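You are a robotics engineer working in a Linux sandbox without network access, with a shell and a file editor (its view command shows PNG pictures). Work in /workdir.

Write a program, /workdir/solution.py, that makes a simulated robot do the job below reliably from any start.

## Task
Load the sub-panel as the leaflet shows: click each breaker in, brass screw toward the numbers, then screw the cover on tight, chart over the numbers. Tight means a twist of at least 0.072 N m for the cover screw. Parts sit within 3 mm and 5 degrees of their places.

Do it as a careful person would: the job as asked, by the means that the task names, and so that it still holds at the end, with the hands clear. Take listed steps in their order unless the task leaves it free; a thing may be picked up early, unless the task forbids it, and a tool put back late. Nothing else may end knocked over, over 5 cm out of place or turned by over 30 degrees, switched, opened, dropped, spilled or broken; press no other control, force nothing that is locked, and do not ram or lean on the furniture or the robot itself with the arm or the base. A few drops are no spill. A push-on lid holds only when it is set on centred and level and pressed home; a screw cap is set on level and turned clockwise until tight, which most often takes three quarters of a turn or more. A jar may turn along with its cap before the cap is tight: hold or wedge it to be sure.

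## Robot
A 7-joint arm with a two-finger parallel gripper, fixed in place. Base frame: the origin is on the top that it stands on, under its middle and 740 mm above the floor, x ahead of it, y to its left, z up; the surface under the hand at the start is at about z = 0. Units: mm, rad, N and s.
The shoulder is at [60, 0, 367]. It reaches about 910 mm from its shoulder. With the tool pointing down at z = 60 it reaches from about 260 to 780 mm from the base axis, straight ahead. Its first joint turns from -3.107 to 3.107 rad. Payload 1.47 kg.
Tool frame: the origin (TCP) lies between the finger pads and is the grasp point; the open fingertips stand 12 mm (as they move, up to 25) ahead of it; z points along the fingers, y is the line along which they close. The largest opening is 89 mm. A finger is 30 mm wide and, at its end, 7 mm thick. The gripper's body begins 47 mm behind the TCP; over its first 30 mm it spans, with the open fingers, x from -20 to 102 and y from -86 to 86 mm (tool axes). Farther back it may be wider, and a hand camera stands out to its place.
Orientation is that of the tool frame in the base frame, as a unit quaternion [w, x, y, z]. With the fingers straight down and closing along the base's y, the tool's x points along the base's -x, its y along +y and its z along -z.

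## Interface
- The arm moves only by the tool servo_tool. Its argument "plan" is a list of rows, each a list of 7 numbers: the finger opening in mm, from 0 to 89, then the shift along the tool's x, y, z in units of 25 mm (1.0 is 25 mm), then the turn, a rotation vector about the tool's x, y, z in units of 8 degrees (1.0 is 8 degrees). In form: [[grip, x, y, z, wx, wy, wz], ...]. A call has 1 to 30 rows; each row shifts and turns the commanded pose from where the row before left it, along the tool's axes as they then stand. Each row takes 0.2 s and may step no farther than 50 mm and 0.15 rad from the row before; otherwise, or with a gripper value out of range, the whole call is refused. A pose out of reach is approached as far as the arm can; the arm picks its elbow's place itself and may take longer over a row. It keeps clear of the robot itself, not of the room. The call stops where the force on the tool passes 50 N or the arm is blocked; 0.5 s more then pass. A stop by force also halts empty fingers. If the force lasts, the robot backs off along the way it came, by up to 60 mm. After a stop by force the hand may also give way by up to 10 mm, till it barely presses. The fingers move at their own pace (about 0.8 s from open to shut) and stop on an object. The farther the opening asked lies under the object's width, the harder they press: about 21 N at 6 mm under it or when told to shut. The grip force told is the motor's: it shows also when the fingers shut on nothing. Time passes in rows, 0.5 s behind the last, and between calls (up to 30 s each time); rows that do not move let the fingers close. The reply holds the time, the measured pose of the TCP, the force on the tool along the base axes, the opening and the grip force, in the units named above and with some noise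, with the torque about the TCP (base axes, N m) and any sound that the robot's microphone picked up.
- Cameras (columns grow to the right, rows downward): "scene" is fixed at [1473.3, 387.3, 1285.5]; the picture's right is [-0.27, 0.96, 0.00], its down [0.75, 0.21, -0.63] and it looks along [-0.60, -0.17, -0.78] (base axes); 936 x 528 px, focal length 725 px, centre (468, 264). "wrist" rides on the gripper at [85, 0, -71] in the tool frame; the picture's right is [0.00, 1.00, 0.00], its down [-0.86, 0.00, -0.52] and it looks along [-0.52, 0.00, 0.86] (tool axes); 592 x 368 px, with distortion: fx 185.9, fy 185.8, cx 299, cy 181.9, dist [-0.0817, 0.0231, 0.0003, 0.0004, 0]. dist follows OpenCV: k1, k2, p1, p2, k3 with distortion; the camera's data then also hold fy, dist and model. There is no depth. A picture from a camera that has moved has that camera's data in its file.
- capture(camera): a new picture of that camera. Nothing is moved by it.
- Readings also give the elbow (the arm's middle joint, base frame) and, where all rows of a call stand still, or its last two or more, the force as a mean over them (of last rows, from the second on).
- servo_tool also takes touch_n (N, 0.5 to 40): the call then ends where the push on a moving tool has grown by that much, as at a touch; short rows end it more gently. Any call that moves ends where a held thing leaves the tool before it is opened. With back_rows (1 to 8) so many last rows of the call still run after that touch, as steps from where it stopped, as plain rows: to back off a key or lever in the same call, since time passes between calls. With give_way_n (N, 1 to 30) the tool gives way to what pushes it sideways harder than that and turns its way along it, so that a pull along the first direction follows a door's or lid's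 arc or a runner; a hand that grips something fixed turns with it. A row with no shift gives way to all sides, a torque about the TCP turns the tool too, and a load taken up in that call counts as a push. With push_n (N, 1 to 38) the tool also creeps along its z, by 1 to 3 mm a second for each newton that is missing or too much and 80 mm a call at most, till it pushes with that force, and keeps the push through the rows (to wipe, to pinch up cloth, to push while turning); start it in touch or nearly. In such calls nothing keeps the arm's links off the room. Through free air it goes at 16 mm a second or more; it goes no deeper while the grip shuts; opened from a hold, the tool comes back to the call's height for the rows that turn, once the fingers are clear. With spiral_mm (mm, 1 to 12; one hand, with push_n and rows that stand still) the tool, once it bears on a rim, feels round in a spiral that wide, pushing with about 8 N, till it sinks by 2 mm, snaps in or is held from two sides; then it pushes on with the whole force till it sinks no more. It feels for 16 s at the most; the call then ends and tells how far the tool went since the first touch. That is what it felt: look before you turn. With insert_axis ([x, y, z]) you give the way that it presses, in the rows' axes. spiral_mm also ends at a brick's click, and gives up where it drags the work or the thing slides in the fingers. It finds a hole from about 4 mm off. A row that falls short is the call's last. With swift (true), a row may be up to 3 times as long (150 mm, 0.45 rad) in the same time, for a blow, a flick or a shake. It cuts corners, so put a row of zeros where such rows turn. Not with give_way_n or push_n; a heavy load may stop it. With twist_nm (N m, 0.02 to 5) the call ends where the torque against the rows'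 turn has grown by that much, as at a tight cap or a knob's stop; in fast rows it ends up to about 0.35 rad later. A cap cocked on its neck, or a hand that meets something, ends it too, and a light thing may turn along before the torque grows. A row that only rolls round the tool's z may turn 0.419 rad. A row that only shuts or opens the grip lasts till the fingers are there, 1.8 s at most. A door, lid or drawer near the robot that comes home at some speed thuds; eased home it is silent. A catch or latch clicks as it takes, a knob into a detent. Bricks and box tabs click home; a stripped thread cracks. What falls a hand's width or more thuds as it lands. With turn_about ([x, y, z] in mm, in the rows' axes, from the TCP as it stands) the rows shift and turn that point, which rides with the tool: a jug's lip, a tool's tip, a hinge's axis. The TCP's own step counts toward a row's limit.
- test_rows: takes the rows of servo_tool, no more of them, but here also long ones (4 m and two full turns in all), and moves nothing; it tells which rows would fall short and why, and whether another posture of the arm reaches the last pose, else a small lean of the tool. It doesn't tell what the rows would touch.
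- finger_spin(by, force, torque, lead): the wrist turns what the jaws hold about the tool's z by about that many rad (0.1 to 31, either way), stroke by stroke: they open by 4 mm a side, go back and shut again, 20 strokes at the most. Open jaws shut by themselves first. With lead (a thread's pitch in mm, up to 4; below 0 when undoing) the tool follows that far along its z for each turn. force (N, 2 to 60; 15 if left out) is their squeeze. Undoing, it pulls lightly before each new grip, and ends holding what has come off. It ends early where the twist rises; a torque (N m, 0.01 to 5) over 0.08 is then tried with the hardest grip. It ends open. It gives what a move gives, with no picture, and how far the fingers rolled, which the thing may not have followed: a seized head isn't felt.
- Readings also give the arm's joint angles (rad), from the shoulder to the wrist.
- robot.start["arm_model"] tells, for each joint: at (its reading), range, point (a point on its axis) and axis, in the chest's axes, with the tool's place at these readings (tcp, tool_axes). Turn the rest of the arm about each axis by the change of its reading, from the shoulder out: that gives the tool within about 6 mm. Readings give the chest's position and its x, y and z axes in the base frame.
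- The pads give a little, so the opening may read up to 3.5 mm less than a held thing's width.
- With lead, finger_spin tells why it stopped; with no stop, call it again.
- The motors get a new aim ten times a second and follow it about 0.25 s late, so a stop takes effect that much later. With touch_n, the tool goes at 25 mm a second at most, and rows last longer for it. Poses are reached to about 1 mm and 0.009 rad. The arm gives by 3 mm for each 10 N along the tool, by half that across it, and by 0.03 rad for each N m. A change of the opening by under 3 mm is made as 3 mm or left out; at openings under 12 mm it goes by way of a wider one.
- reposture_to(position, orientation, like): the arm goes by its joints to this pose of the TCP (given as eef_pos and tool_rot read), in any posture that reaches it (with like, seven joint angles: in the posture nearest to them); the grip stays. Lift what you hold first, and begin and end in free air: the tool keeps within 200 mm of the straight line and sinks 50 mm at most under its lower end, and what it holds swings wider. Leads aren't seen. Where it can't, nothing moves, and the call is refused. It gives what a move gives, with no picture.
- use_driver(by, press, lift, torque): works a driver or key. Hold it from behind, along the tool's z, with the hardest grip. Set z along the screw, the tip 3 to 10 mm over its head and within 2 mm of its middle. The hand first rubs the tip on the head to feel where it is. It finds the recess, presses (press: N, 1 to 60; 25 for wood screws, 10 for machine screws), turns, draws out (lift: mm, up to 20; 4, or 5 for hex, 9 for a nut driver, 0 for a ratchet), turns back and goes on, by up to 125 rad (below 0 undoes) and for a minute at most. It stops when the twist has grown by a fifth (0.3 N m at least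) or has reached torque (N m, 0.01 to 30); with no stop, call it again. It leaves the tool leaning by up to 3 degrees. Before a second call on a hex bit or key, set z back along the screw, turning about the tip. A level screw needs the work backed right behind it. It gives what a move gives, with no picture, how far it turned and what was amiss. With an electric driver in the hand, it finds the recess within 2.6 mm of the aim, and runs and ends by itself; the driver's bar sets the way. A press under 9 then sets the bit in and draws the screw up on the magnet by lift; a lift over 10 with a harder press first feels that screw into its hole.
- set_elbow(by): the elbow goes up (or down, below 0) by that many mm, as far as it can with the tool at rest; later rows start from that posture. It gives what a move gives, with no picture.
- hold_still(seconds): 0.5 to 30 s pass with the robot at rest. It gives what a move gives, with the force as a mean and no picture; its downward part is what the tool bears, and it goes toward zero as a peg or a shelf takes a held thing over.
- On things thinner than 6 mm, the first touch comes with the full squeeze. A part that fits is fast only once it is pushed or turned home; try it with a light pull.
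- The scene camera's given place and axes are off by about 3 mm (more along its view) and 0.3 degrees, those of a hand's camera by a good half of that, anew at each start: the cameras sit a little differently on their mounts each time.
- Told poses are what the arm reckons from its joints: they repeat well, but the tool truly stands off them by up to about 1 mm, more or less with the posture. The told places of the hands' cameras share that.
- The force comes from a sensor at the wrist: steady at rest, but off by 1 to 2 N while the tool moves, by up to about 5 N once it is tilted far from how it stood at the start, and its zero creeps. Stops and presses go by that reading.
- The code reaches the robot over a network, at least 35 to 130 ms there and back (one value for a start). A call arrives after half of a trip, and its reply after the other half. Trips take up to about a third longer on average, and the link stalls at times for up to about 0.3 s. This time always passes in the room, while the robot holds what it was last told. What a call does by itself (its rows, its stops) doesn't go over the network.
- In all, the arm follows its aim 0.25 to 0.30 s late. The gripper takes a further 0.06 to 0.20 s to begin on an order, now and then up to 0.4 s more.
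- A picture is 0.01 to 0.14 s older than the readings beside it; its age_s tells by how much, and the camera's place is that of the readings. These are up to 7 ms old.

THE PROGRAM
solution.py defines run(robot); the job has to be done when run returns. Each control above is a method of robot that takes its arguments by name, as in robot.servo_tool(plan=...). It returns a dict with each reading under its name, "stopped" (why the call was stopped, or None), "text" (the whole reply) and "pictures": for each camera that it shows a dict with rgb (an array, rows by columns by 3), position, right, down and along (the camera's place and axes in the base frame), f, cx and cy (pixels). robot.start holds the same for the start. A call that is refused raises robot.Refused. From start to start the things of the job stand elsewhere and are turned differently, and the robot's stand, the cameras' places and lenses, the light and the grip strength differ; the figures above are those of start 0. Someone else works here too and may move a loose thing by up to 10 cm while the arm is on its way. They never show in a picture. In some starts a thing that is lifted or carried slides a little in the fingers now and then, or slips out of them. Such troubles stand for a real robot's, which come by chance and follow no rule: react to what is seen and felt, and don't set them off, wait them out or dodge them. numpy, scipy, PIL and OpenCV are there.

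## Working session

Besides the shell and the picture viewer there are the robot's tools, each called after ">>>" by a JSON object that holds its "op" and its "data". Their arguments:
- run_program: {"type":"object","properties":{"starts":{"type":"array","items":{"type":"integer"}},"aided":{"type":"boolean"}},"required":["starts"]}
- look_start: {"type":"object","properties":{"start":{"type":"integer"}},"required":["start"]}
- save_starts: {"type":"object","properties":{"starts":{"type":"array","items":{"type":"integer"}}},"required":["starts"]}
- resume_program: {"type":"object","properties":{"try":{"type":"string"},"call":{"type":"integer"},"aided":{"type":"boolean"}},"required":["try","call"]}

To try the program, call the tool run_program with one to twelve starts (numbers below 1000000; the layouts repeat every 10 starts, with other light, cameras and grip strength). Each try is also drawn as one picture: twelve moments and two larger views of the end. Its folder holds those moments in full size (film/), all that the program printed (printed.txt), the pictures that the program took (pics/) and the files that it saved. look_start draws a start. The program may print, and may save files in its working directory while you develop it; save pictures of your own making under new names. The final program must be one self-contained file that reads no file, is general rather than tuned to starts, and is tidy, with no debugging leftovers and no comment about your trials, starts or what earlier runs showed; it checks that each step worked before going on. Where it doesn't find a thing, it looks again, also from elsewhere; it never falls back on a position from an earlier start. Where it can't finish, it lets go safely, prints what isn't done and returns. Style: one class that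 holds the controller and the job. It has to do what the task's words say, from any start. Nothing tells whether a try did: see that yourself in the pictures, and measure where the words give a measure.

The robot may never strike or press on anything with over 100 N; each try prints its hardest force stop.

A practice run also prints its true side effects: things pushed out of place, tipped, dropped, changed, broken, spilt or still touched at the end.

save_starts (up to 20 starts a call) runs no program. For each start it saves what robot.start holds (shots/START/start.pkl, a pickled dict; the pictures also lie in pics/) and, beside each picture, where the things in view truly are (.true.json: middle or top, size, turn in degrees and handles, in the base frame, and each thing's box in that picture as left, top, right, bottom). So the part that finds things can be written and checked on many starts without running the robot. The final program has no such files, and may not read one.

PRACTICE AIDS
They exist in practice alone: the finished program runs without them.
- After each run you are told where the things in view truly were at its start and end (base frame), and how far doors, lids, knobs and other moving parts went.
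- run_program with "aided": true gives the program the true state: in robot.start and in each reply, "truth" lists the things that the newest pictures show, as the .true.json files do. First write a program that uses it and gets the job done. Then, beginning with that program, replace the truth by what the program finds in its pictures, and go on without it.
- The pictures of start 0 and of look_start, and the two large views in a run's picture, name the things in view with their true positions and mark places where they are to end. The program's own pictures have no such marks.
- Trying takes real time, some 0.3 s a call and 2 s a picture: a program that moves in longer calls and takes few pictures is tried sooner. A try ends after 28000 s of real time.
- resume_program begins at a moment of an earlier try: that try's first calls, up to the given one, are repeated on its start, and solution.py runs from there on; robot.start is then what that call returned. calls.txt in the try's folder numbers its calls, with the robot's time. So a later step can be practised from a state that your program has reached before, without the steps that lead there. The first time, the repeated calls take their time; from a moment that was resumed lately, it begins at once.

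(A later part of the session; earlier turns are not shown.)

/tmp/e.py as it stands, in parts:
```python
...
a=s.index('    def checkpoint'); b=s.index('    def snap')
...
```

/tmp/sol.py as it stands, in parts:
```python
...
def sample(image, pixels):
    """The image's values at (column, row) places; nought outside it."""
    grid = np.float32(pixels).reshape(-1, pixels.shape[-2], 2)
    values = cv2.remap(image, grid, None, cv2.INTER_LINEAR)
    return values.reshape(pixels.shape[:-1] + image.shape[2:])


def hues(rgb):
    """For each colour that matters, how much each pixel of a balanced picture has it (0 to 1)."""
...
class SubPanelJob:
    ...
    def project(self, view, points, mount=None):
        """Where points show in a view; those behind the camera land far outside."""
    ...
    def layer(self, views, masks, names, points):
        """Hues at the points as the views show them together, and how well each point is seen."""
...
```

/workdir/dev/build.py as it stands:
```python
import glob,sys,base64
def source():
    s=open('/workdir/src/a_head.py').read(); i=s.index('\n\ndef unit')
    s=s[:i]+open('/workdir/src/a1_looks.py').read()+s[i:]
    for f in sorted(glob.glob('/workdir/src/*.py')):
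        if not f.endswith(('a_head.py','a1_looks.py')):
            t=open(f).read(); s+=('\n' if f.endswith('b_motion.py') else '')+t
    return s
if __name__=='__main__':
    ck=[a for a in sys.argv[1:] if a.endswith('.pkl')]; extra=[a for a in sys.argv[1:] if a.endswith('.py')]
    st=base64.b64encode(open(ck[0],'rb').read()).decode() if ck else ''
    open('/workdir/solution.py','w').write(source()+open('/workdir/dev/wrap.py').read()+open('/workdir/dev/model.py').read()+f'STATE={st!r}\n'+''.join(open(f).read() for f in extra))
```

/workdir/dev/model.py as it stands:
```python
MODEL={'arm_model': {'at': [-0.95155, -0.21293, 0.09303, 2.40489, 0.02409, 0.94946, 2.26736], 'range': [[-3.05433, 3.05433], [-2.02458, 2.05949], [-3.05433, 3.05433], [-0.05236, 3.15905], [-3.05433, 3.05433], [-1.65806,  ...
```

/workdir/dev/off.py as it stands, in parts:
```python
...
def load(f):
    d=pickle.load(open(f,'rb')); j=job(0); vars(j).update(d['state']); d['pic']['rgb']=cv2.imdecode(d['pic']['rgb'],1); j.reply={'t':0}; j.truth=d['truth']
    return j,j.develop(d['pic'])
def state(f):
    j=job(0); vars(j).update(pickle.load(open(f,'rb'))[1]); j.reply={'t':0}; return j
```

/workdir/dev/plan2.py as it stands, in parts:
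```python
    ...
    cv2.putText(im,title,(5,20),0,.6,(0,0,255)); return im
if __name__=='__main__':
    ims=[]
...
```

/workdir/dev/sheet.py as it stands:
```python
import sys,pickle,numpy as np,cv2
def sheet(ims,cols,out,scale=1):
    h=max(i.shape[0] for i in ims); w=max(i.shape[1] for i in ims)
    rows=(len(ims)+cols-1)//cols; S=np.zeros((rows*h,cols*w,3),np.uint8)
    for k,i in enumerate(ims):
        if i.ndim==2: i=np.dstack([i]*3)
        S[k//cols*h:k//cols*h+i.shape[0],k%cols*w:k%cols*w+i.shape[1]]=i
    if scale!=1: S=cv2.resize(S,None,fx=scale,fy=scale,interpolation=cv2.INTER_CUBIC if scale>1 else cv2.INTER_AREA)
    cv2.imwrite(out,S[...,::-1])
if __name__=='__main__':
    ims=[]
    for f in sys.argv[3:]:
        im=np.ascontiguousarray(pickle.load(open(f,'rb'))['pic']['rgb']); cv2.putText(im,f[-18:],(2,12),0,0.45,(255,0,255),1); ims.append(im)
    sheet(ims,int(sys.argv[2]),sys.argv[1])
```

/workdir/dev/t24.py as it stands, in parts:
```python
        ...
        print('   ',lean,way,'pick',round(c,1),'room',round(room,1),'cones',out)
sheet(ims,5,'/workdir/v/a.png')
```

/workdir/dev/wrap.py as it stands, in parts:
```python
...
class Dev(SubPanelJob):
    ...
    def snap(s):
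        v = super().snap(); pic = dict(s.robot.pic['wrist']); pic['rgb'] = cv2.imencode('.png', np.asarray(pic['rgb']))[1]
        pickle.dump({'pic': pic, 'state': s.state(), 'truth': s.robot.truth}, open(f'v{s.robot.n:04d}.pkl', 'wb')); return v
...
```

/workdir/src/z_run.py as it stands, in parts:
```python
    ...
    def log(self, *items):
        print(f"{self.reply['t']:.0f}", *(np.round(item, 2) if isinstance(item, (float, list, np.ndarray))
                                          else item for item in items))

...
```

```bash
cd /workdir/runs; for s in 50 51 52 53 54 55 56 57 58 59; do d=031_start$s; echo "== $s $(grep END $d/log.txt)"; grep "SETBACK\|Error" $d/log.txt | cut -c1-110 | sed 's/SETBACK//' | head -14; done
```

```text
== 50 1784 t3021 END 1390.52 152.49
66 t107  the arm was stopped: stopped in row 1: the held thing left the tool; the commanded pose is now
407 t645  the arm was stopped: the held thing left the tool; the commanded pose is now the measured one
514 t804  the arm was stopped: the held thing left the tool; the commanded pose is now the measured one
1058 t1601  no screw is in sight
1061 t1606  the arm was stopped: the force on the tool passed its limit at 50 N (the readings are from 
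1064 t1609  the arm was stopped: the force on the tool passed its limit at 50 N (the readings are from 
1067 t1613  the arm was stopped: the force on the tool passed its limit at 50 N (the readings are from 
1070 t1617  the arm was stopped: the force on the tool passed its limit at 50 N (the readings are from 
1381 t2393  the driver did not find the screw's recess
1521 t2613  the driver did not find the screw's recess
1697 t2890  the driver did not find the screw's recess
== 51 2006 t3105 END 1307.81 189.82
163 t274  the arm was stopped: stopped in row 6: the held thing left the tool; the commanded pose is no
413 t694  the arm was stopped: the held thing left the tool; the commanded pose is now the measured one
558 t932  the arm was stopped: stopped in row 6: the held thing left the tool; the commanded pose is no
629 t1040  the arm was stopped: stopped in row 11: the held thing left the tool; the commanded pose is 
906 t1467  the cover does not lie true
1132 t1800  the cover does not lie true
1350 t2124  the cover does not lie true
1568 t2456  the cover does not lie true
1789 t2787  the cover does not lie true
2001 t3098  the cover does not lie true
== 52 1157 t1650 END 823.64 120.82
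501 t763  the cover is not where it was
742 t1114  no place to lay the screw down
772 t1155  no place to lay the screw down
803 t1196  no place to lay the screw down
861 t1281  no pose for this is within reach
957 t1400  no pose for this is within reach
1151 t1642  no screw is in sight
== 53 1240 t2182 END 1066.71 103.69
160 t251  the arm was stopped: stopped in row 2: the held thing left the tool; the commanded pose is no
413 t644  the arm was stopped: stopped in row 1: the held thing left the tool; the commanded pose is no
== 54 1450 t2165 END 1036.78 176.48
185 t292  the arm was stopped: stopped in row 1: the held thing left the tool; the commanded pose is no
215 t342  the arm was stopped: stopped in row 3: the held thing left the tool; the commanded pose is no
415 t653  something lies in the way
589 t918  the arm was stopped: the held thing left the tool; the commanded pose is now the measured one
809 t1242  the cover is not where it was
940 t1435  the cover is not where it was
967 t1475  the cover is not where it was
994 t1510  the cover is not where it was
1220 t1833  the cover does not lie true
1446 t2160  the cover does not lie true
== 55 1428 t2465 END 1162.53 122.7
404 t633  the arm was stopped: stopped in row 1: the arm was blocked (forearm on something outside); th
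1168 t2106  the driver did not find the screw's recess
1294 t2292  no free way there
1322 t2326  the driver is not where it was
1347 t2359  the driver is not where it was
1372 t2391  the driver is not where it was
1398 t2426  the driver is not where it was
1423 t2459  the driver is not where it was
== 56 777 t1205 END 641.84 82.35
515 t823  the fingers met something
554 t878  the fingers met something
761 t1186  the arm was stopped: the arm was blocked; the commanded pose is now the measured one
763 t1188  the arm was stopped: stopped in row 3: the arm was blocked (hand on something outside); the 
765 t1190  the arm was stopped: stopped in row 3: the arm was blocked (hand on something outside); the 
767 t1192  the arm was stopped: stopped in row 3: the arm was blocked (hand on something outside); the 
769 t1194  the arm was stopped: stopped in row 3: the arm was blocked (hand on something outside); the 
771 t1196  the arm was stopped: stopped in row 3: the arm was blocked (hand on something outside); the 
== 57 825 t1286 END 714.87 103.08
355 t582  the fingers met something
809 t1267  the arm was stopped: the arm was blocked; the commanded pose is now the measured one
811 t1269  the arm was stopped: stopped in row 3: the arm was blocked (hand on something outside); the 
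813 t1271  the arm was stopped: stopped in row 3: the arm was blocked (hand on something outside); the 
815 t1273  the arm was stopped: stopped in row 2: the arm was blocked (hand on something outside); the 
817 t1276  the arm was stopped: stopped in row 3: the arm was blocked (hand on something outside); the 
819 t1278  the arm was stopped: stopped in row 2: the arm was blocked (hand on something outside); the 
== 58 546 t862 END 546.09 97.97
205 t349  the breaker has slipped out
207 t351  the arm was stopped: stopped in row 1: the held thing left the tool; the commanded pose is no
419 t686  a breaker is not where it was
443 t719  a breaker is not where it was
467 t752  a breaker is not where it was
491 t785  a breaker is not where it was
516 t820  a breaker is not where it was
541 t855  a breaker is not where it was
== 59 1159 t2095 END 988.42 110.95
476 t798  the fingers met something
653 t1079  the cover is not where it was
691 t1138  the arm was stopped: stopped in row 8: the held thing left the tool; the commanded pose is n
```

```bash
cd /workdir/runs; for s in 56 57; do d=031_start$s; grep -B9 -m1 "was blocked" $d/log.txt | cut -c1-140; grep -B4 -A2 -m1 "was blocked" $d/trace.txt | cut -c1-230; done; grep -A6 "^10[4-5]. " 031_start50/log.txt | cut -c1-140 | head -20;  grep -B5 -A1 -m1 "passed its limit" 031_start50/trace.txt | cut -c1-230
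```

```text
725 t1138 insert [-0.17 -0.97 -0.17] [ 0.65  1.26 -0.04  1.06 -0.81  1.97  2.55] 8.7
731 t1147 probe [ 0.53 -0.25 -8.6 ] 8.7
741 t1161 head 8.98
741 t1161 CHECKPOINT 741 stage 13
748 t1173 screw 0.5 [ -45. -277.] 0.0
751 t1176 screw 0.5 [  17. -343.] 0.0
754 t1179 screw 0.5 [ -17. -311.] 0.0
757 t1181 screw 0.5 [  -1. -327.] 0.0
760 t1184 screw 0.5 [ -35. -297.] 0.0
761 t1186 SETBACK the arm was stopped: the arm was blocked; the commanded pose is now the measured one
757 capture {'camera': 'wrist'}
758 reposture_to {} t=1182.5 eef_pos=[-65.8, -271.3, 54.5] ft_force=[-0.3, -0.2, 0.3] torque=[0.0, -0.02, 0.0] opening=88.7
759 hold_still {'seconds': 0.5} t=1183.6 eef_pos=[-65.8, -271.6, 54.4] ft_force=[-0.4, 0.0, 0.1] torque=[-0.02, -0.05, -0.01] opening=88.7
760 capture {'camera': 'wrist'}
761 reposture_to {} t=1185.7 eef_pos=[-16.6, -242.7, 62.5] ft_force=[-0.9, 0.3, 0.0] torque=[-0.06, -0.09, -0.12] opening=88.7 stopped=the arm was blocked; the commanded pose is now the measured one
762 hold_still {'seconds': 0.5} t=1186.8 eef_pos=[-16.9, -242.4, 62.3] ft_force=[-0.9, 0.1, 0.2] torque=[-0.07, -0.07, -0.11] opening=88.7
763 servo_tool {'plan': (3, [0.0, -0.0, -45.0], 89.0)} t=1187.9 eef_pos=[-15.2, -237.7, 71.2] ft_force=[-1.0, 0.1, 0.3] torque=[-0.07, -0.07, -0.13] opening=88.7 stopped=stopped in row 3: the arm was blocked (hand on something out
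760 t1194 screw 0.5 [  25. -351.] 0.0
763 t1197 screw 0.5 [  -3. -325.] 0.0
766 t1202 screw 0.72 [  19.  -108.5] 9.41
769 t1208 screw 0.72 [  23. -107.] 7.06
773 t1218 screw 0.5 [ -33. -291.] 0.0
797 t1247 specks [   0.85  334.   -362.      0.81  -58.   -200.      0.8    -8.   -108.      0.79   24.   -106.      0.79  512.    348.     
801 t1254 screw 0.5 [ 309. -387.] 0.0
805 t1260 screw 0.5 [ -83. -225.] 0.0
808 t1263 screw 0.71 [  17. -109.] 7.06
809 t1267 SETBACK the arm was stopped: the arm was blocked; the commanded pose is now the measured one
805 capture {'camera': 'wrist'}
806 reposture_to {} t=1261.8 eef_pos=[-7.6, -158.3, 146.2] ft_force=[0.8, 0.2, 0.6] torque=[-0.03, 0.13, 0.04] opening=88.8
807 hold_still {'seconds': 0.5} t=1262.9 eef_pos=[-7.8, -158.4, 146.2] ft_force=[0.8, 0.1, 0.5] torque=[-0.03, 0.13, 0.04] opening=88.8
808 capture {'camera': 'wrist'}
809 reposture_to {} t=1266.9 eef_pos=[-35.4, -212.7, 85.8] ft_force=[0.8, -0.1, 0.6] torque=[-0.05, 0.12, 0.12] opening=88.8 stopped=the arm was blocked; the commanded pose is now the measured one
810 hold_still {'seconds': 0.5} t=1268.0 eef_pos=[-35.6, -212.7, 85.9] ft_force=[0.7, -0.1, 0.7] torque=[-0.05, 0.11, 0.12] opening=88.8
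811 servo_tool {'plan': (3, [-0.0, -0.0, -45.0], 89.0)} t=1269.3 eef_pos=[-33.5, -207.5, 96.7] ft_force=[0.8, 0.0, 2.1] torque=[-0.16, 0.11, 0.09] opening=88.8 stopped=stopped in row 3: the arm was blocked (hand on something outsi
1040 t1577 screw 0.72 [186.5 104. ] 30.59
1045 t1585 screw 0.7 [   4. -196.] 117.65
1050 t1592 screw 0.61 [132.5 162.5] -61.18
1055 t1599 screw 0.7 [  21.5 -213. ] -32.94
1058 t1601 screw 0.55 [  20.5 -133. ] -68.24
1058 t1601 SETBACK no screw is in sight
1061 t1606 SETBACK the arm was stopped: the force on the tool passed its limit at 50 N (the readings are from after the stop); the commanded
1064 t1609 SETBACK the arm was stopped: the force on the tool passed its limit at 50 N (the readings are from after the stop); the commanded
1067 t1613 SETBACK the arm was stopped: the force on the tool passed its limit at 50 N (the readings are from after the stop); the commanded
1070 t1617 SETBACK the arm was stopped: the force on the tool passed its limit at 50 N (the readings are from after the stop); the commanded
1091 t1642 again 0.76 [ 0.73 -0.17  0.  ]
1091 t1642 again 0.88 [ 0.58  0.06 -0.25]
1056 reposture_to {} t=1600.2 eef_pos=[-39.9, -108.4, 143.8] ft_force=[0.3, -0.4, 0.1] torque=[0.04, 0.07, 0.0] opening=88.7
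1057 hold_still {'seconds': 0.5} t=1601.3 eef_pos=[-39.9, -108.6, 143.7] ft_force=[0.4, -0.5, 0.2] torque=[0.04, 0.09, 0.01] opening=88.7
1058 capture {'camera': 'wrist'}
1059 hold_still {'seconds': 0.5} t=1602.7 eef_pos=[-39.9, -108.6, 143.7] ft_force=[0.2, -0.4, 0.2] torque=[0.04, 0.06, 0.0] opening=88.7
1060 servo_tool {'plan': (1, [0.0, 0.0, 0.0], 89.0)} t=1603.5 eef_pos=[-39.9, -108.6, 143.7] ft_force=[0.4, -0.5, 0.2] torque=[0.04, 0.09, 0.01] opening=88.7
1061 reposture_to {} t=1605.5 eef_pos=[-82.3, -375.6, 191.8] ft_force=[1.8, 0.7, 1.8] torque=[0.06, 0.07, 0.04] opening=89.8 stopped=the force on the tool passed its limit at 50 N (the readings are from after the stop); the comman
1062 hold_still {'seconds': 0.5} t=1606.6 eef_pos=[-83.1, -376.0, 190.7] ft_force=[2.3, 1.1, 1.5] torque=[-0.03, 0.09, 0.09] opening=85.7
```

View /workdir/runs/031_start56/film.png

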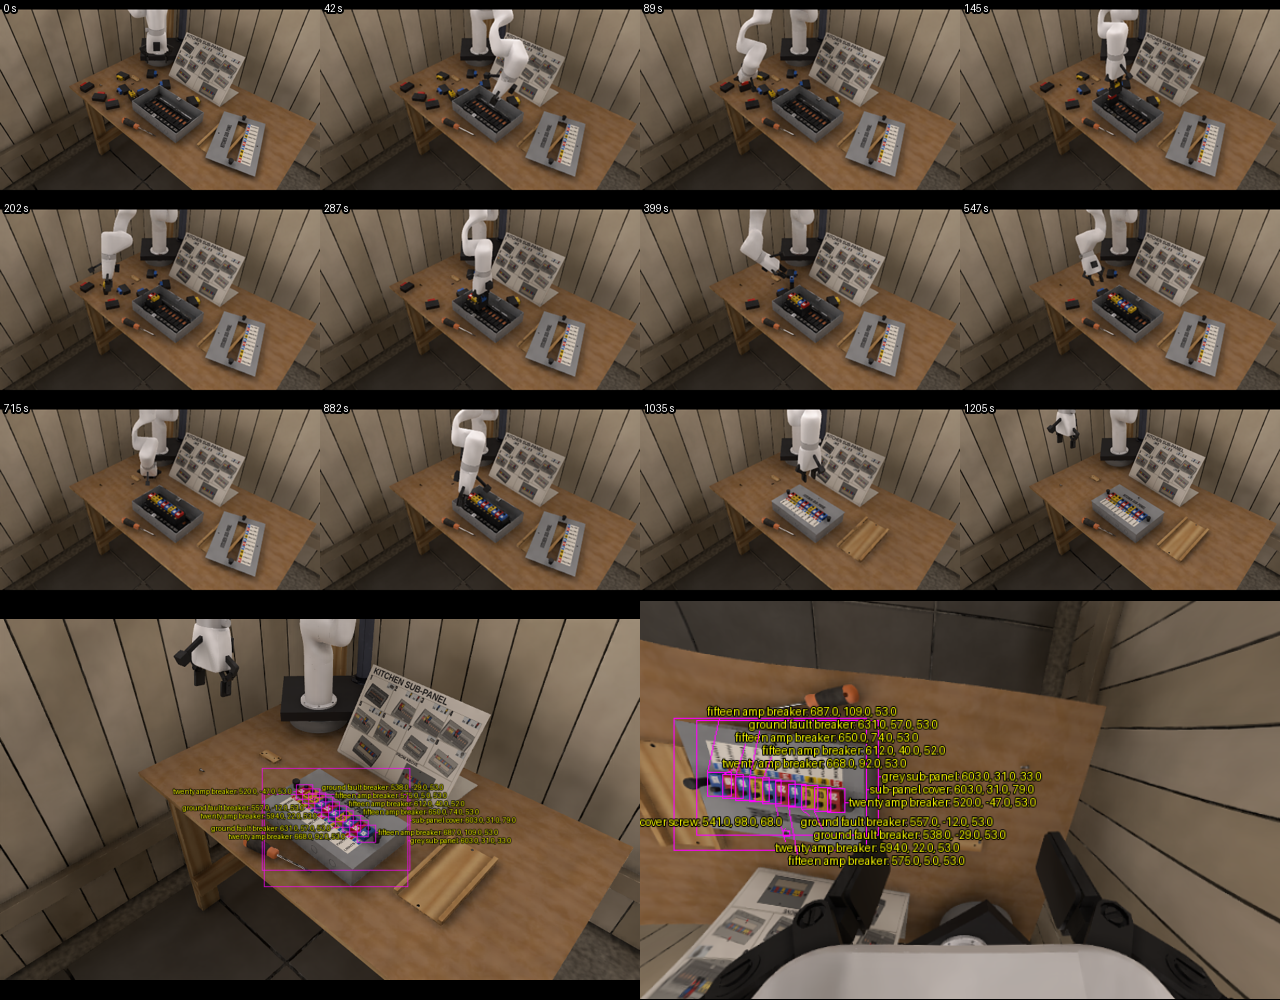

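```bash
cd /workdir/dev; cat > t25.py <<'E'
from off import *
def survey_views(d,n=6):
    fs=sorted(glob.glob(f'/workdir/runs/{d}/v*.pkl')); vs=[load(f)[1] for f in fs[:n]]
    j=state(sorted(glob.glob(f'/workdir/runs/{d}/ck_*.pkl'),key=lambda f:int(f.split('_')[-1][:-4]))[1]); return j,vs
def mosaic(j,vs,cell=4,z=0):
    xs=np.arange(1250,-550,-cell); ys=np.arange(800,-800,-cell)
    g=np.dstack([*np.meshgrid(xs,ys,indexing='ij'),np.full((len(xs),len(ys)),z)]).astype(float)
    for v in vs:
        for i,c in enumerate('rgb'): v.hues[c]=np.ascontiguousarray(v.rgb[...,i])
    im,k=j.layer(vs,[v.free for v in vs],list('rgb'),g)
    return (np.clip(im*0.8,0,1)**0.8*255).astype(np.uint8), (lambda p:np.int32(np.stack([(800-np.asarray(p)[...,1])/cell,(1250-np.asarray(p)[...,0])/cell],-1)))
if __name__=='__main__':
    ims=[]
    for s in range(50,60):
        j,vs=survey_views(f'031_start{s}'); im,P=mosaic(j,vs); im=np.ascontiguousarray(im)
        cv2.circle(im,P([0,0]).tolist(),4,(255,0,255),-1); cv2.polylines(im,[P(j.table[:,0])],True,(0,255,0)); cv2.putText(im,str(s),(5,20),0,.6,(255,0,255))
        ims.append(im[...,::-1])
    sheet(ims,5,'/workdir/v/a.png')
E
python3 t25.py
```

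```text
(no output)
```

View /workdir/v/a.png

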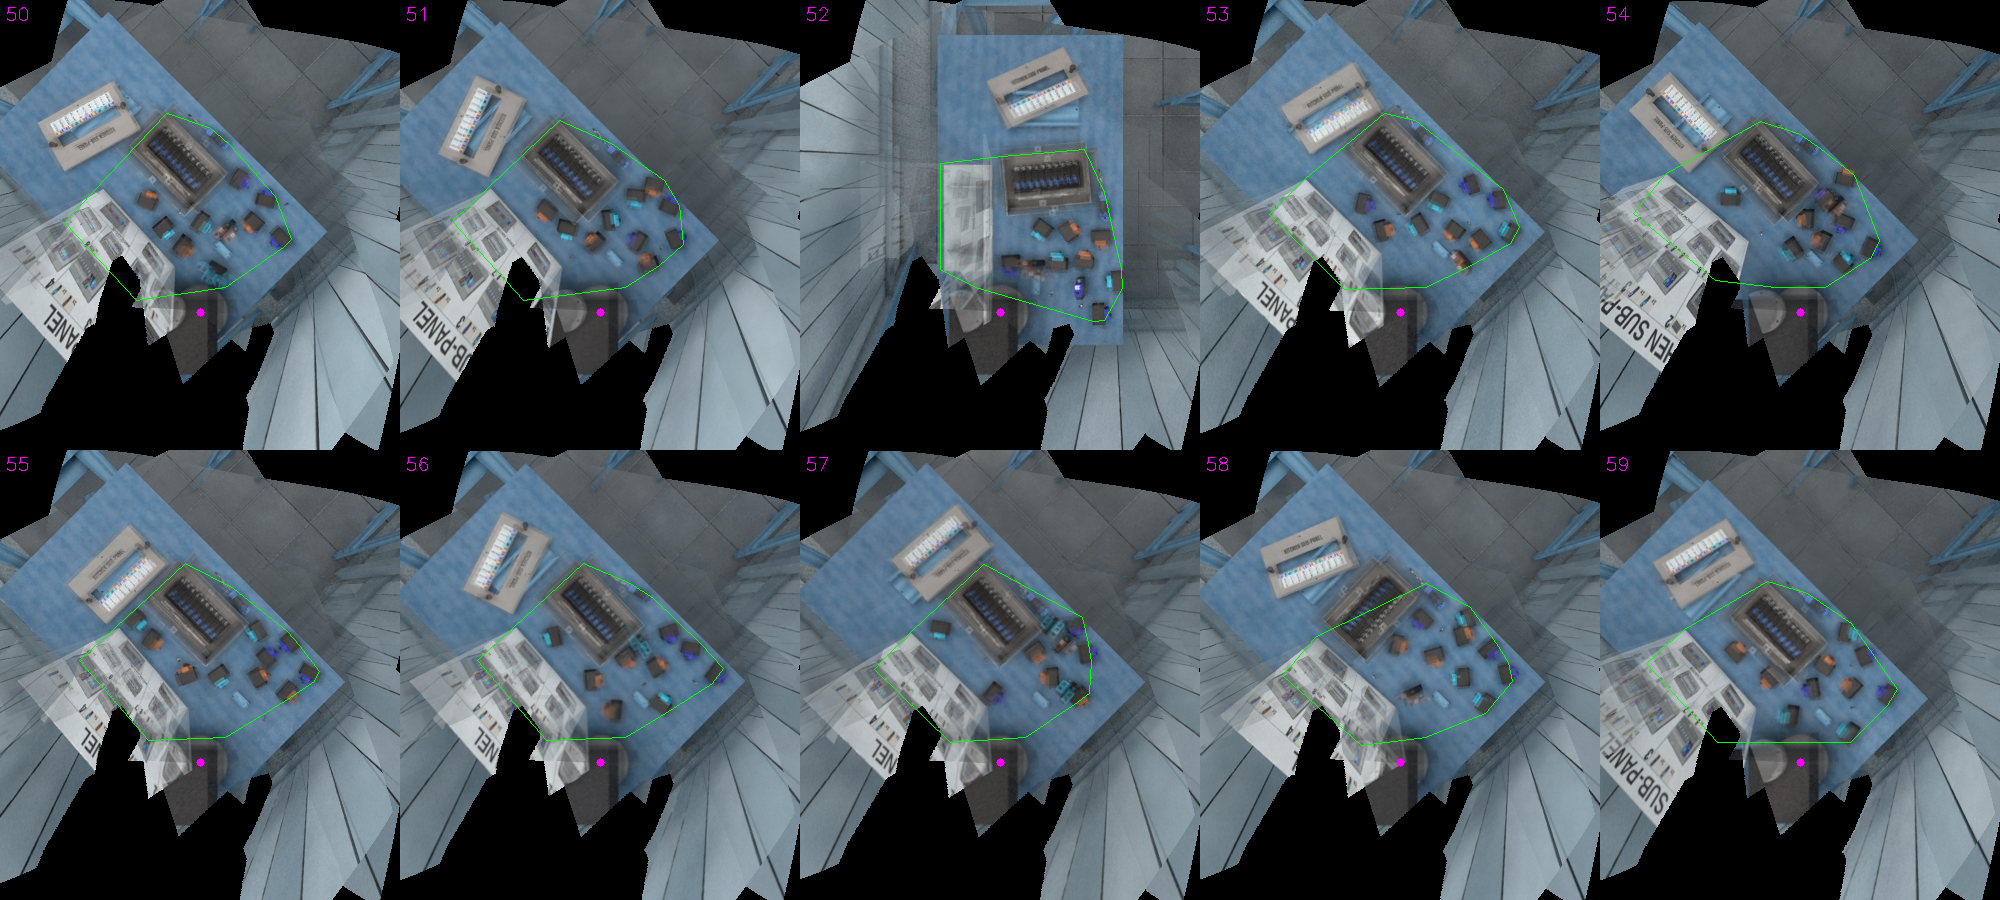

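```bash
cd /workdir/dev; cat > x2.py <<'E'
def experiment(j):
    j.log('joints',j.joints,j.pose[:3].ravel(), j.reply.get('elbow'))
    p=j.robot.capture(camera='scene'); j.snap()
E
python3 build.py ../runs/031_start56/ck_741.pkl x2.py; sed -n '760,764p' ../runs/031_start56/calls.txt; cd ../runs; grep -A14 "stage 10$" 031_start54/log.txt | cut -c1-130;  grep -A12 "stage 11$" 031_start51/log.txt | cut -c1-150
```

```text
760 1183.7 s capture
761 1185.7 s reposture_to
762 1186.8 s hold_still
763 1187.9 s servo_tool
764 1189.0 s hold_still
640 t992 CHECKPOINT 640 stage 10
643 t996 inspect blue lying 0.96 0.4 [-0.77 -0.13  0.  ]
643 t996 set lying 110.0 75 [ 475.27 -190.69]
649 t1007 carry True 20.0 17 0.0 0.38 50.6
652 t1010 held 0.98 [-0.13  0.2  -0.51] [-0.04 -0.51  0.12]
660 t1020 inspect blue lying 0.8 0.15 [0.27 0.24 0.  ]
660 t1020 set upright 50.0 42 [439.54 -82.73]
668 t1034 carry True 20.0 36 0.0 0.04 99.77
675 t1042 held 0.84 [ 0.09 -0.58  0.17] [-0.35 -0.33  0.21]
683 t1054 inspect blue upright 1.0 1.99 [ 0.96  0.54 -0.  ]
689 t1067 carry True 25.0 47 0.0 0.35 185.42
692 t1074 held 0.69 [ 0.36 -0.91  0.23] [-0.56 -0.26  0.1 ]
692 t1074 panel 0.95 [0.2  0.17]
700 t1085 touch [-0.3  -0.14 -0.44]
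701 t1088 push [0.63 0.06 1.86] [-13.2  -9.   27.8] snap
698 t1140 CHECKPOINT 698 stage 11
704 t1152 cover 0.99 [0.23 1.2  0.71] [740.77 463.51  17.63] [0.04 0.08]
704 t1152 lift [ 6.1  65.    6.57] [-0.5   0.   -0.87]
710 t1165 gripped [ 0.3  -2.34 -7.22] 85.9
711 t1166 carry True 0.0 33 0.0 0.93 152.46
718 t1181 laid [0.88 0.09 0.43] stopped in row 13: the force on the tool changed by as much as was asked; the commanded pose now lies on the row's lin
726 t1193 cover 0.97 [0.35 1.35 0.15] [565.03 133.63  79.8 ] [-0.32 -7.17]
726 t1193 panel 0.87 [ 0.35 -0.08] [ 0.92 17.47 10.98  0.94 14.06 12.62]
731 t1203 slide [149.   0.   0.] [ 0. -0. -1.] [ 11.63 -13.07 -10.98] 21.7
737 t1210 slid None [0.  0.5 0.4] [ 0.04  0.06 -0.01]
745 t1222 cover 0.99 [0.31 6.42 1.28] [571.49 126.54  80.23] [-0.41 -6.01]
745 t1222 panel 0.87 [0.15 0.19] [ 0.21 -1.33 11.17  0.58 13.31 13.29]
750 t1231 slide [-149.   -0.   -0.] [ 0. -0. -1.] [  8.95  -9.87 -13.29] 21.7
```

>>> {"op": "resume_program", "data": {"try": "031_start56", "call": 763, "aided": true}}

```text
start 56: the program ran to its end; ended at 1186 s after 3 calls; force stops 0; side effects: none; picture: runs/032_start56/film.png
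truly, at the start (base frame, mm): grey sub-panel middle [603.0, 31.0, 33.0], turned 43.0 degrees; sub-panel cover middle [792.0, 365.0, 29.0], turned 153.0 degrees; twenty amp breaker middle [512.0, -278.0, 12.0], turned 16.0 degrees; ground fault breaker middle [246.0, -252.0, 12.0], turned 144.0 degrees; ground fault breaker middle [477.0, -163.0, 37.0], turned 119.0 degrees; fifteen amp breaker middle [338.0, 26.0, 12.0], turned 94.0 degrees; twenty amp breaker middle [349.0, -464.0, 12.0], turned 53.0 degrees; fifteen amp breaker middle [417.0, -108.0, 12.0], turned 35.0 degrees; ground fault breaker middle [503.0, 195.0, 12.0], turned -75.0 degrees; fifteen amp breaker middle [217.0, -49.0, 12.0], turned -95.0 degrees; twenty amp breaker middle [444.0, -358.0, 12.0], turned -11.0 degrees; fifteen amp breaker middle [390.0, -231.0, 12.0], turned 121.0 degrees; cover screw middle [325.0, -375.0, 4.0], turned 61.0 degrees; cover screw middle [314.0, -174.0, 4.0], turned 130.0 degrees; cross screwdriver middle [700.0, -116.0, 15.0], turned 59.0 degrees; leaflet middle [320.0, 269.0, 133.0], turned 41.0 degrees
truly, at the end (base frame, mm): grey sub-panel middle [603.0, 31.0, 33.0], turned 43.0 degrees; sub-panel cover middle [601.0, 29.0, 88.0], turned 42.0 degrees; twenty amp breaker middle [668.0, 92.0, 54.0], turned 43.0 degrees; ground fault breaker middle [557.0, -12.0, 53.0], turned 43.0 degrees; ground fault breaker middle [538.0, -29.0, 53.0], turned 43.0 degrees; fifteen amp breaker middle [612.0, 40.0, 52.0], turned 43.0 degrees; twenty amp breaker middle [594.0, 22.0, 53.0], turned 43.0 degrees; fifteen amp breaker middle [650.0, 74.0, 53.0], turned 43.0 degrees; ground fault breaker middle [631.0, 57.0, 53.0], turned 43.0 degrees; fifteen amp breaker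 middle [687.0, 109.0, 53.0], turned 43.0 degrees; twenty amp breaker middle [520.0, -47.0, 53.0], turned 43.0 degrees; fifteen amp breaker middle [575.0, 5.0, 53.0], turned 43.0 degrees
filled 10 calls 744
```

```bash
cd /workdir/runs; head -3 032_start56/log.txt | cut -c1-250; ls 032_start56/pics | tail -4; cd ../dev; python3 - <<'E'
from off import *
import glob
fs=sorted(glob.glob('/workdir/runs/032_start56/pics/*'))
fs=[f for f in fs if f.endswith('png')][-2:]
a=[cv2.imread(f) for f in fs]; print(fs)
cv2.imwrite('/workdir/v/a.png',np.hstack([cv2.resize(i,(int(i.shape[1]*528/i.shape[0]),528)) for i in a]))
E
```

```text
741 t1184 joints [-2.31  0.65  0.26  2.19  0.01  1.29 -2.93] [   0.35    0.79    0.5   -18.      0.43   -0.61    0.66 -227.      0.83   -0.02   -0.55   72.5 ] [ -77.1 -170.2  569. ]
744 t1186 END 1.62 0.65
823_scene.json
823_scene.png
825_wrist.json
825_wrist.png
['/workdir/runs/032_start56/pics/823_scene.png', '/workdir/runs/032_start56/pics/825_wrist.png']
```

View /workdir/v/a.png

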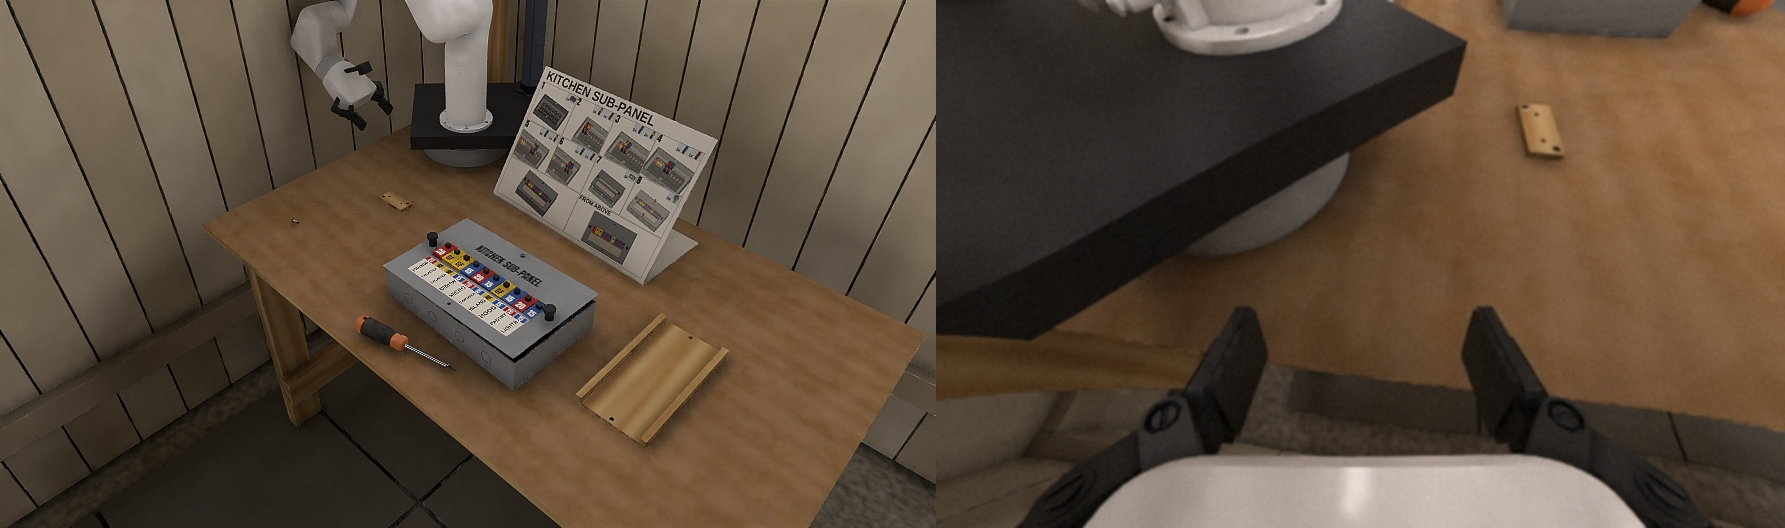

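```bash
cd /workdir/dev; cat > t26.py <<'E'
from t25 import *
def table(j,vs):
    line=np.arange(-1300,1301,6.0)
    g=np.dstack([*np.meshgrid(line,line),np.zeros((len(line),)*2)])
    w=np.array([sample(v.hues['wood'],j.project(v,g)) for v in vs]); seen=np.array([sample(v.free,j.project(v,g))>0.99 for v in vs])
    share=(w*seen).sum(0)/np.maximum(seen.sum(0),1)
    m=cv2.morphologyEx(np.uint8(share>0.6),cv2.MORPH_OPEN,np.ones((3,3)))
    n,lab,st,_=cv2.connectedComponentsWithStats(m,connectivity=4)
    near=[k for k in range(1,n) if st[k,4]>100]
    return share,m,lab,st
ims=[]
for d in [f'031_start{s}' for s in range(50,60)]+[f'024_start{s}' for s in (40,41,42,43,44,46,47)]+['023_start38']:
    j,vs=survey_views(d); share,m,lab,st=table(j,vs)
    ims.append(cv2.cvtColor(np.uint8(share*255)[60:380,130:434],cv2.COLOR_GRAY2BGR))
sheet(ims,6,'/workdir/v/a.png')
E
python3 t26.py; cat sheet.py
```

```text
import sys,pickle,numpy as np,cv2
def sheet(ims,cols,out,scale=1):
    h=max(i.shape[0] for i in ims); w=max(i.shape[1] for i in ims)
    rows=(len(ims)+cols-1)//cols; S=np.zeros((rows*h,cols*w,3),np.uint8)
    for k,i in enumerate(ims):
        if i.ndim==2: i=np.dstack([i]*3)
        S[k//cols*h:k//cols*h+i.shape[0],k%cols*w:k%cols*w+i.shape[1]]=i
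    if scale!=1: S=cv2.resize(S,None,fx=scale,fy=scale,interpolation=cv2.INTER_CUBIC if scale>1 else cv2.INTER_AREA)
    cv2.imwrite(out,S[...,::-1])
if __name__=='__main__':
    ims=[]
    for f in sys.argv[3:]:
        im=np.ascontiguousarray(pickle.load(open(f,'rb'))['pic']['rgb']); cv2.putText(im,f[-18:],(2,12),0,0.45,(255,0,255),1); ims.append(im)
    sheet(ims,int(sys.argv[2]),sys.argv[1])Traceback (most recent call last):
  File "/workdir/dev/t26.py", line 13, in <module>
    j,vs=survey_views(d); share,m,lab,st=table(j,vs)
         ~~~~~~~~~~~~^^^
  File "/workdir/dev/t25.py", line 4, in survey_views
    j=state(sorted(glob.glob(f'/workdir/runs/{d}/ck_*.pkl'),key=lambda f:int(f.split('_')[-1][:-4]))[1]); return j,vs
            ~~~~~~~~~~~~~~~~~~~~~~~~~~~~~~~~~~~~~~~~~~~~~~~~~~~~~~~~~~~~~~~~~~~~~~~~~~~~~~~~~~~~~~~~^^^
IndexError: list index out of range
```

View /workdir/v/a.png

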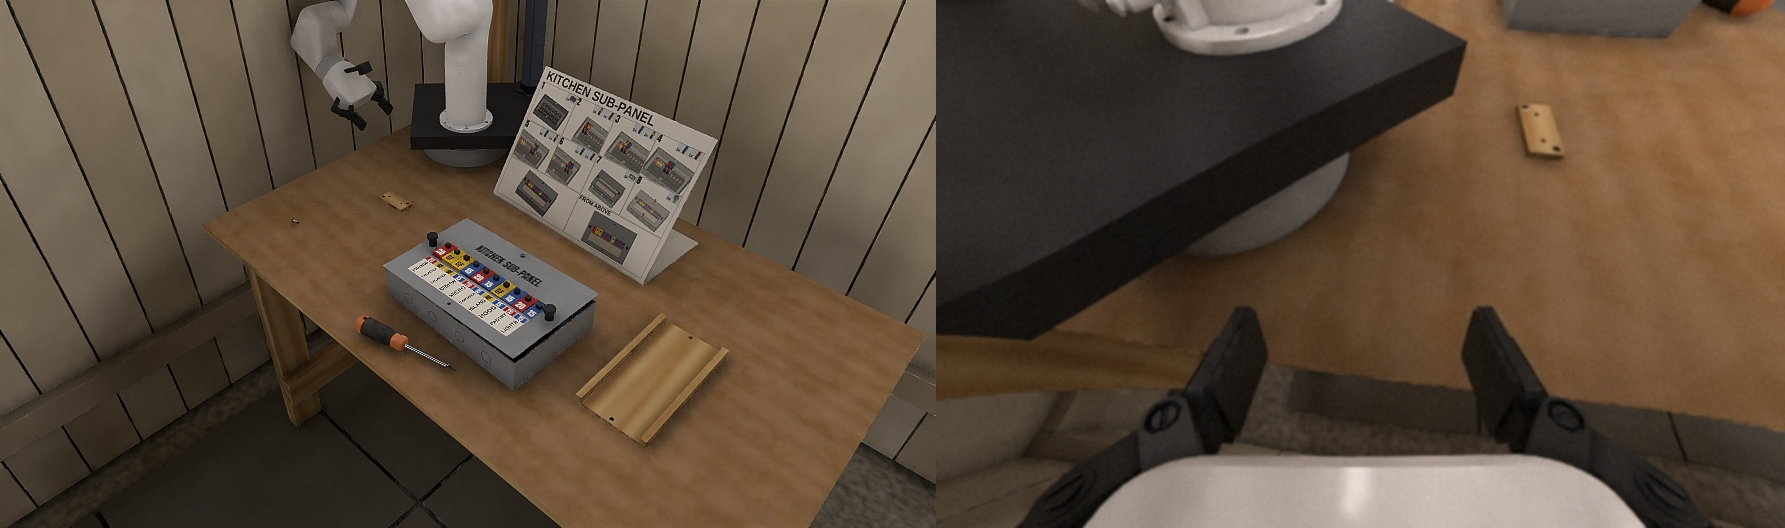

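```bash
cd /workdir/dev; sed -i "s/\[:-4\]))\[1\]); return j,vs/[:-4]))[:2][-1]); return j,vs/" t25.py; python3 t26.py
```

```text
(no output)
```

View /workdir/v/a.png

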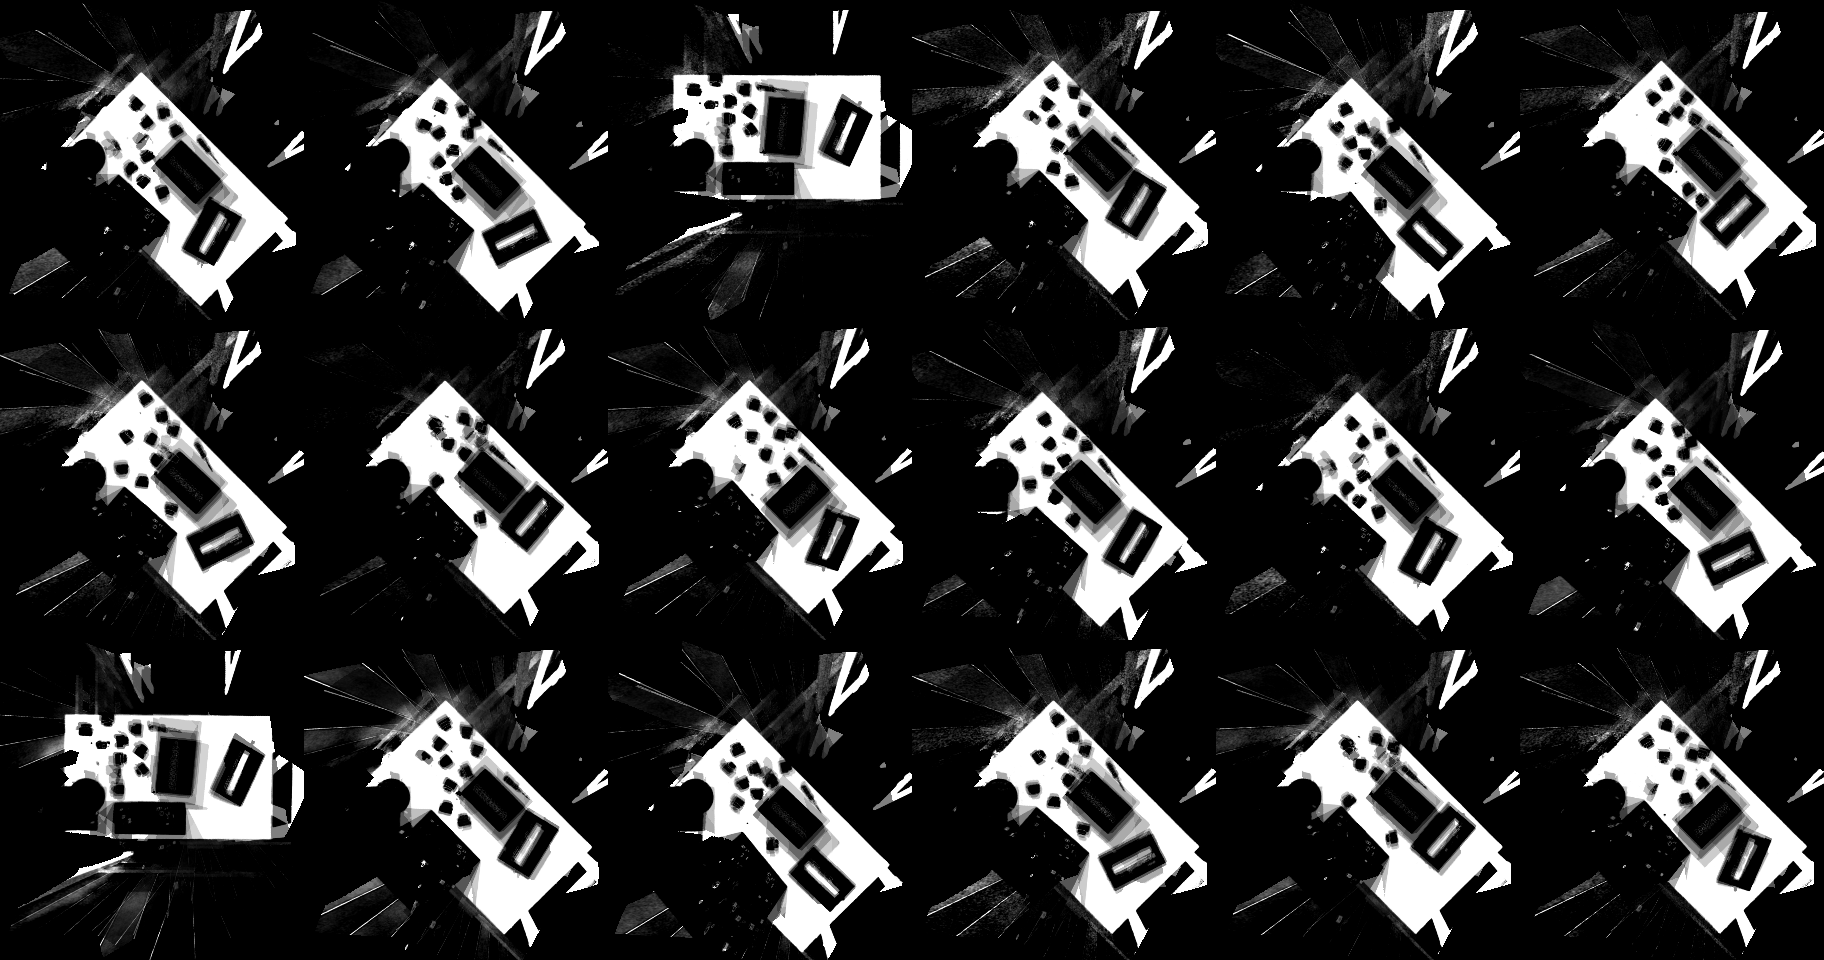

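```bash
cd /workdir/runs; grep -A40 "stage 11$" 031_start51/log.txt | sed -n '12,34p' | cut -c1-130; echo; grep "push\|touch " 031_start54/log.txt | cut -c1-100 | tail -8; grep -A10 "^700 " 031_start54/trace.txt | cut -c1-220 | head -6; grep -h " push " 031_start5*/log.txt | awk '{print}' | sed 's/[][]/ /g' | awk '{printf "%s/%s ", $6, int(sqrt($7*$7+$8*$8))} END {print ""}'
```

```text
745 t1222 panel 0.87 [0.15 0.19] [ 0.21 -1.33 11.17  0.58 13.31 13.29]
750 t1231 slide [-149.   -0.   -0.] [ 0. -0. -1.] [  8.95  -9.87 -13.29] 21.7
756 t1239 slid None [0.3 0.4 4.4] [-0.08 -0.11  0.01]
764 t1251 cover 0.98 [ 0.34  0.42 -3.3 ] [575.54 121.85  77.07] [-3.27  0.08]
764 t1251 panel 0.79 [-0.19 -0.56] [-0.08  0.57  0.56  0.41  0.17 17.59]
769 t1260 slide [149.   0.   0.] [ 0. -0. -1.] [ 0.45 -0.35 -0.56] 21.7
775 t1266 slid None [ 0.7 -1.   2.4] [0.05 0.12 0.02]
783 t1278 cover 0.98 [-0.04 -0.12  0.1 ] [576.02 121.59  77.08] [-3.26  0.08]
783 t1278 panel 0.8 [-0.06 -0.07] [ 0.15 -0.34  0.6   0.63  0.18 17.56]
788 t1287 slide [149.   0.   0.] [ 0. -0. -1.] [-0.34  0.14 -0.6 ] 21.7
790 t1289 slid None [-0.2  0.5  0.8] [ 0.04  0.12 -0.03]
798 t1300 cover 0.98 [ 0.01 -0.38  0.07] [576.3  121.34  77.15] [-3.23  0.06]
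798 t1300 panel 0.86 [ 0.04 -0.08] [ 0.12 -1.13  0.75  0.6   0.37 17.54]
803 t1310 slide [149.   0.   0.] [ 0. -0. -1.] [-0.88  0.71 -0.75] 21.7
808 t1316 slid None [-0.1  0.4  0.5] [-0.09 -0.06 -0.04]
816 t1327 cover 0.99 [0.36 0.66 0.67] [576.22 122.23  77.21] [-3.28  0.05]
816 t1327 panel 0.85 [0.04 0.26] [ 0.65 -0.2   0.67  1.14  0.31 17.75]
821 t1336 slide [-149.   -0.   -0.] [ 0.  0. -1.] [ -0.59  -1.02 -17.75] 21.7
823 t1338 slid None [1.  1.  0.6] [ 0.02  0.02 -0.01]
831 t1352 cover 0.98 [-0.03  0.03 -0.34] [575.66 121.32  77.07] [-3.26  0.09]
831 t1352 panel 0.78 [ 0.04 -0.06] [-0.42 -0.28  0.58  0.06 -0.   17.56]
836 t1362 slide [149.   0.   0.] [ 0. -0. -1.] [ 0.1   0.49 -0.58] 21.7
839 t1364 slid None [0.8 0.2 0.2] [-0.09 -0.07  0.01]

504 t793 touch [-0.41 -0.19 -0.89]
505 t796 push [2.06 0.31 5.61] [-9.6 -2.5 23.3] snap
552 t864 touch [-0.79 -0.27 -2.46]
553 t866 push [ 2.04 -0.24  2.5 ] [-13.8  -4.6  26.9] snap
636 t986 touch [-0.82  0.21 -3.21]
637 t988 push [1.25 0.54 1.29] [-13.   -6.6  26.2] snap
700 t1085 touch [-0.3  -0.14 -0.44]
701 t1088 push [0.63 0.06 1.86] [-13.2  -9.   27.8] snap
700 servo_tool {'plan': (16, [0.1, 0.1, 23.0], 0.0), 'touch_n': 4} t=1085.3 eef_pos=[659.0, 201.4, 88.9] ft_force=[0.6, -2.5, 0.5] torque=[0.22, 0.17, 0.0] opening=42.2 stopped=stopped in row 16: the force on the tool ch
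701 servo_tool {'plan': (8, [0.0, 0.0, 0.0], 0.0), 'push_n': 28.0, 'insert_axis': [0.0, 0.0, 1.0]} t=1087.5 eef_pos=[659.8, 201.9, 86.6] ft_force=[-13.2, -9.0, 27.8] torque=[0.21, 0.66, -0.04] opening=42.2 heard=snap
702 servo_tool {'plan': (4, [0.0, 0.0, 0.0], 0.0), 'push_n': 2.0, 'insert_axis': [0.0, 0.0, 1.0]} t=1088.9 eef_pos=[658.6, 201.5, 86.6] ft_force=[0.4, -4.4, -1.5] torque=[0.34, -0.07, 0.01] opening=42.2
703 servo_tool {'plan': (1, [0.0, 0.0, 0.0], 56.0)} t=1089.9 eef_pos=[658.9, 202.5, 86.6] ft_force=[0.8, -1.5, -0.1] torque=[0.24, 0.11, 0.0] opening=56.4
704 servo_tool {'plan': (5, [-0.0, -0.0, -70.0], 56.0)} t=1091.5 eef_pos=[659.6, 202.0, 156.6] ft_force=[1.0, -1.2, -0.5] torque=[0.19, 0.15, -0.01] opening=56.4
705 reposture_to {} t=1093.8 eef_pos=[695.9, 379.9, 202.8] ft_force=[1.0, -2.2, 0.5] torque=[0.31, 0.13, 0.05] opening=56.4
0.73/10 0.57/12 0.86/13 -0.23/12 0.73/12 0.58/13 -0.09/14 -0.14/14 0.85/15 2.01/17 0.84/12 1.68/8 2.38/11 1.51/11 1.28/10 0.76/14 0.26/14 2.26/10 1.1/14 1.86/13 0.71/17 0.1/21 0.97/17 0.39/15 0.94/14 1.74/14 0.98/16 1.14/13 0.19/14 -0.19/13 3.05/9 1.4/10 0.05/14 1.5/13 0.5/9 1.89/11 2.17/13 1.91/13 1.11/14 0.83/15 2.62/13 4.39/10 1.91/12 2.18/10 2.93/12 2.08/12 5.61/9 2.5/14 1.29/14 1.86/15 1.44/11 1.13/12 -0.5/12 0.62/13 1.41/13 1.62/13 0.42/12 2.19/13 0.33/14 1.08/14 0.17/12 1.17/12 0.76/10 1.15/12 0.6/11 1.86/16 0.77/11 1.95/15 1.41/2 0.9/14 -0.12/14 0.2/13 0.25/14 0.86/15 -0.38/13 0.71/10 -1.11/15 1.22/13 0.11/16 0.41/14 0.83/14 1.09/13 0.39/12 1.44/14 1.8/12 1.73/11 1.47/13 0.79/14 0.88/9 -1.19/11 1.1/11 0.3/14 0.48/10 0.53/15 1.09/10 0.89/12 0.16/18 0.2/10 
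```

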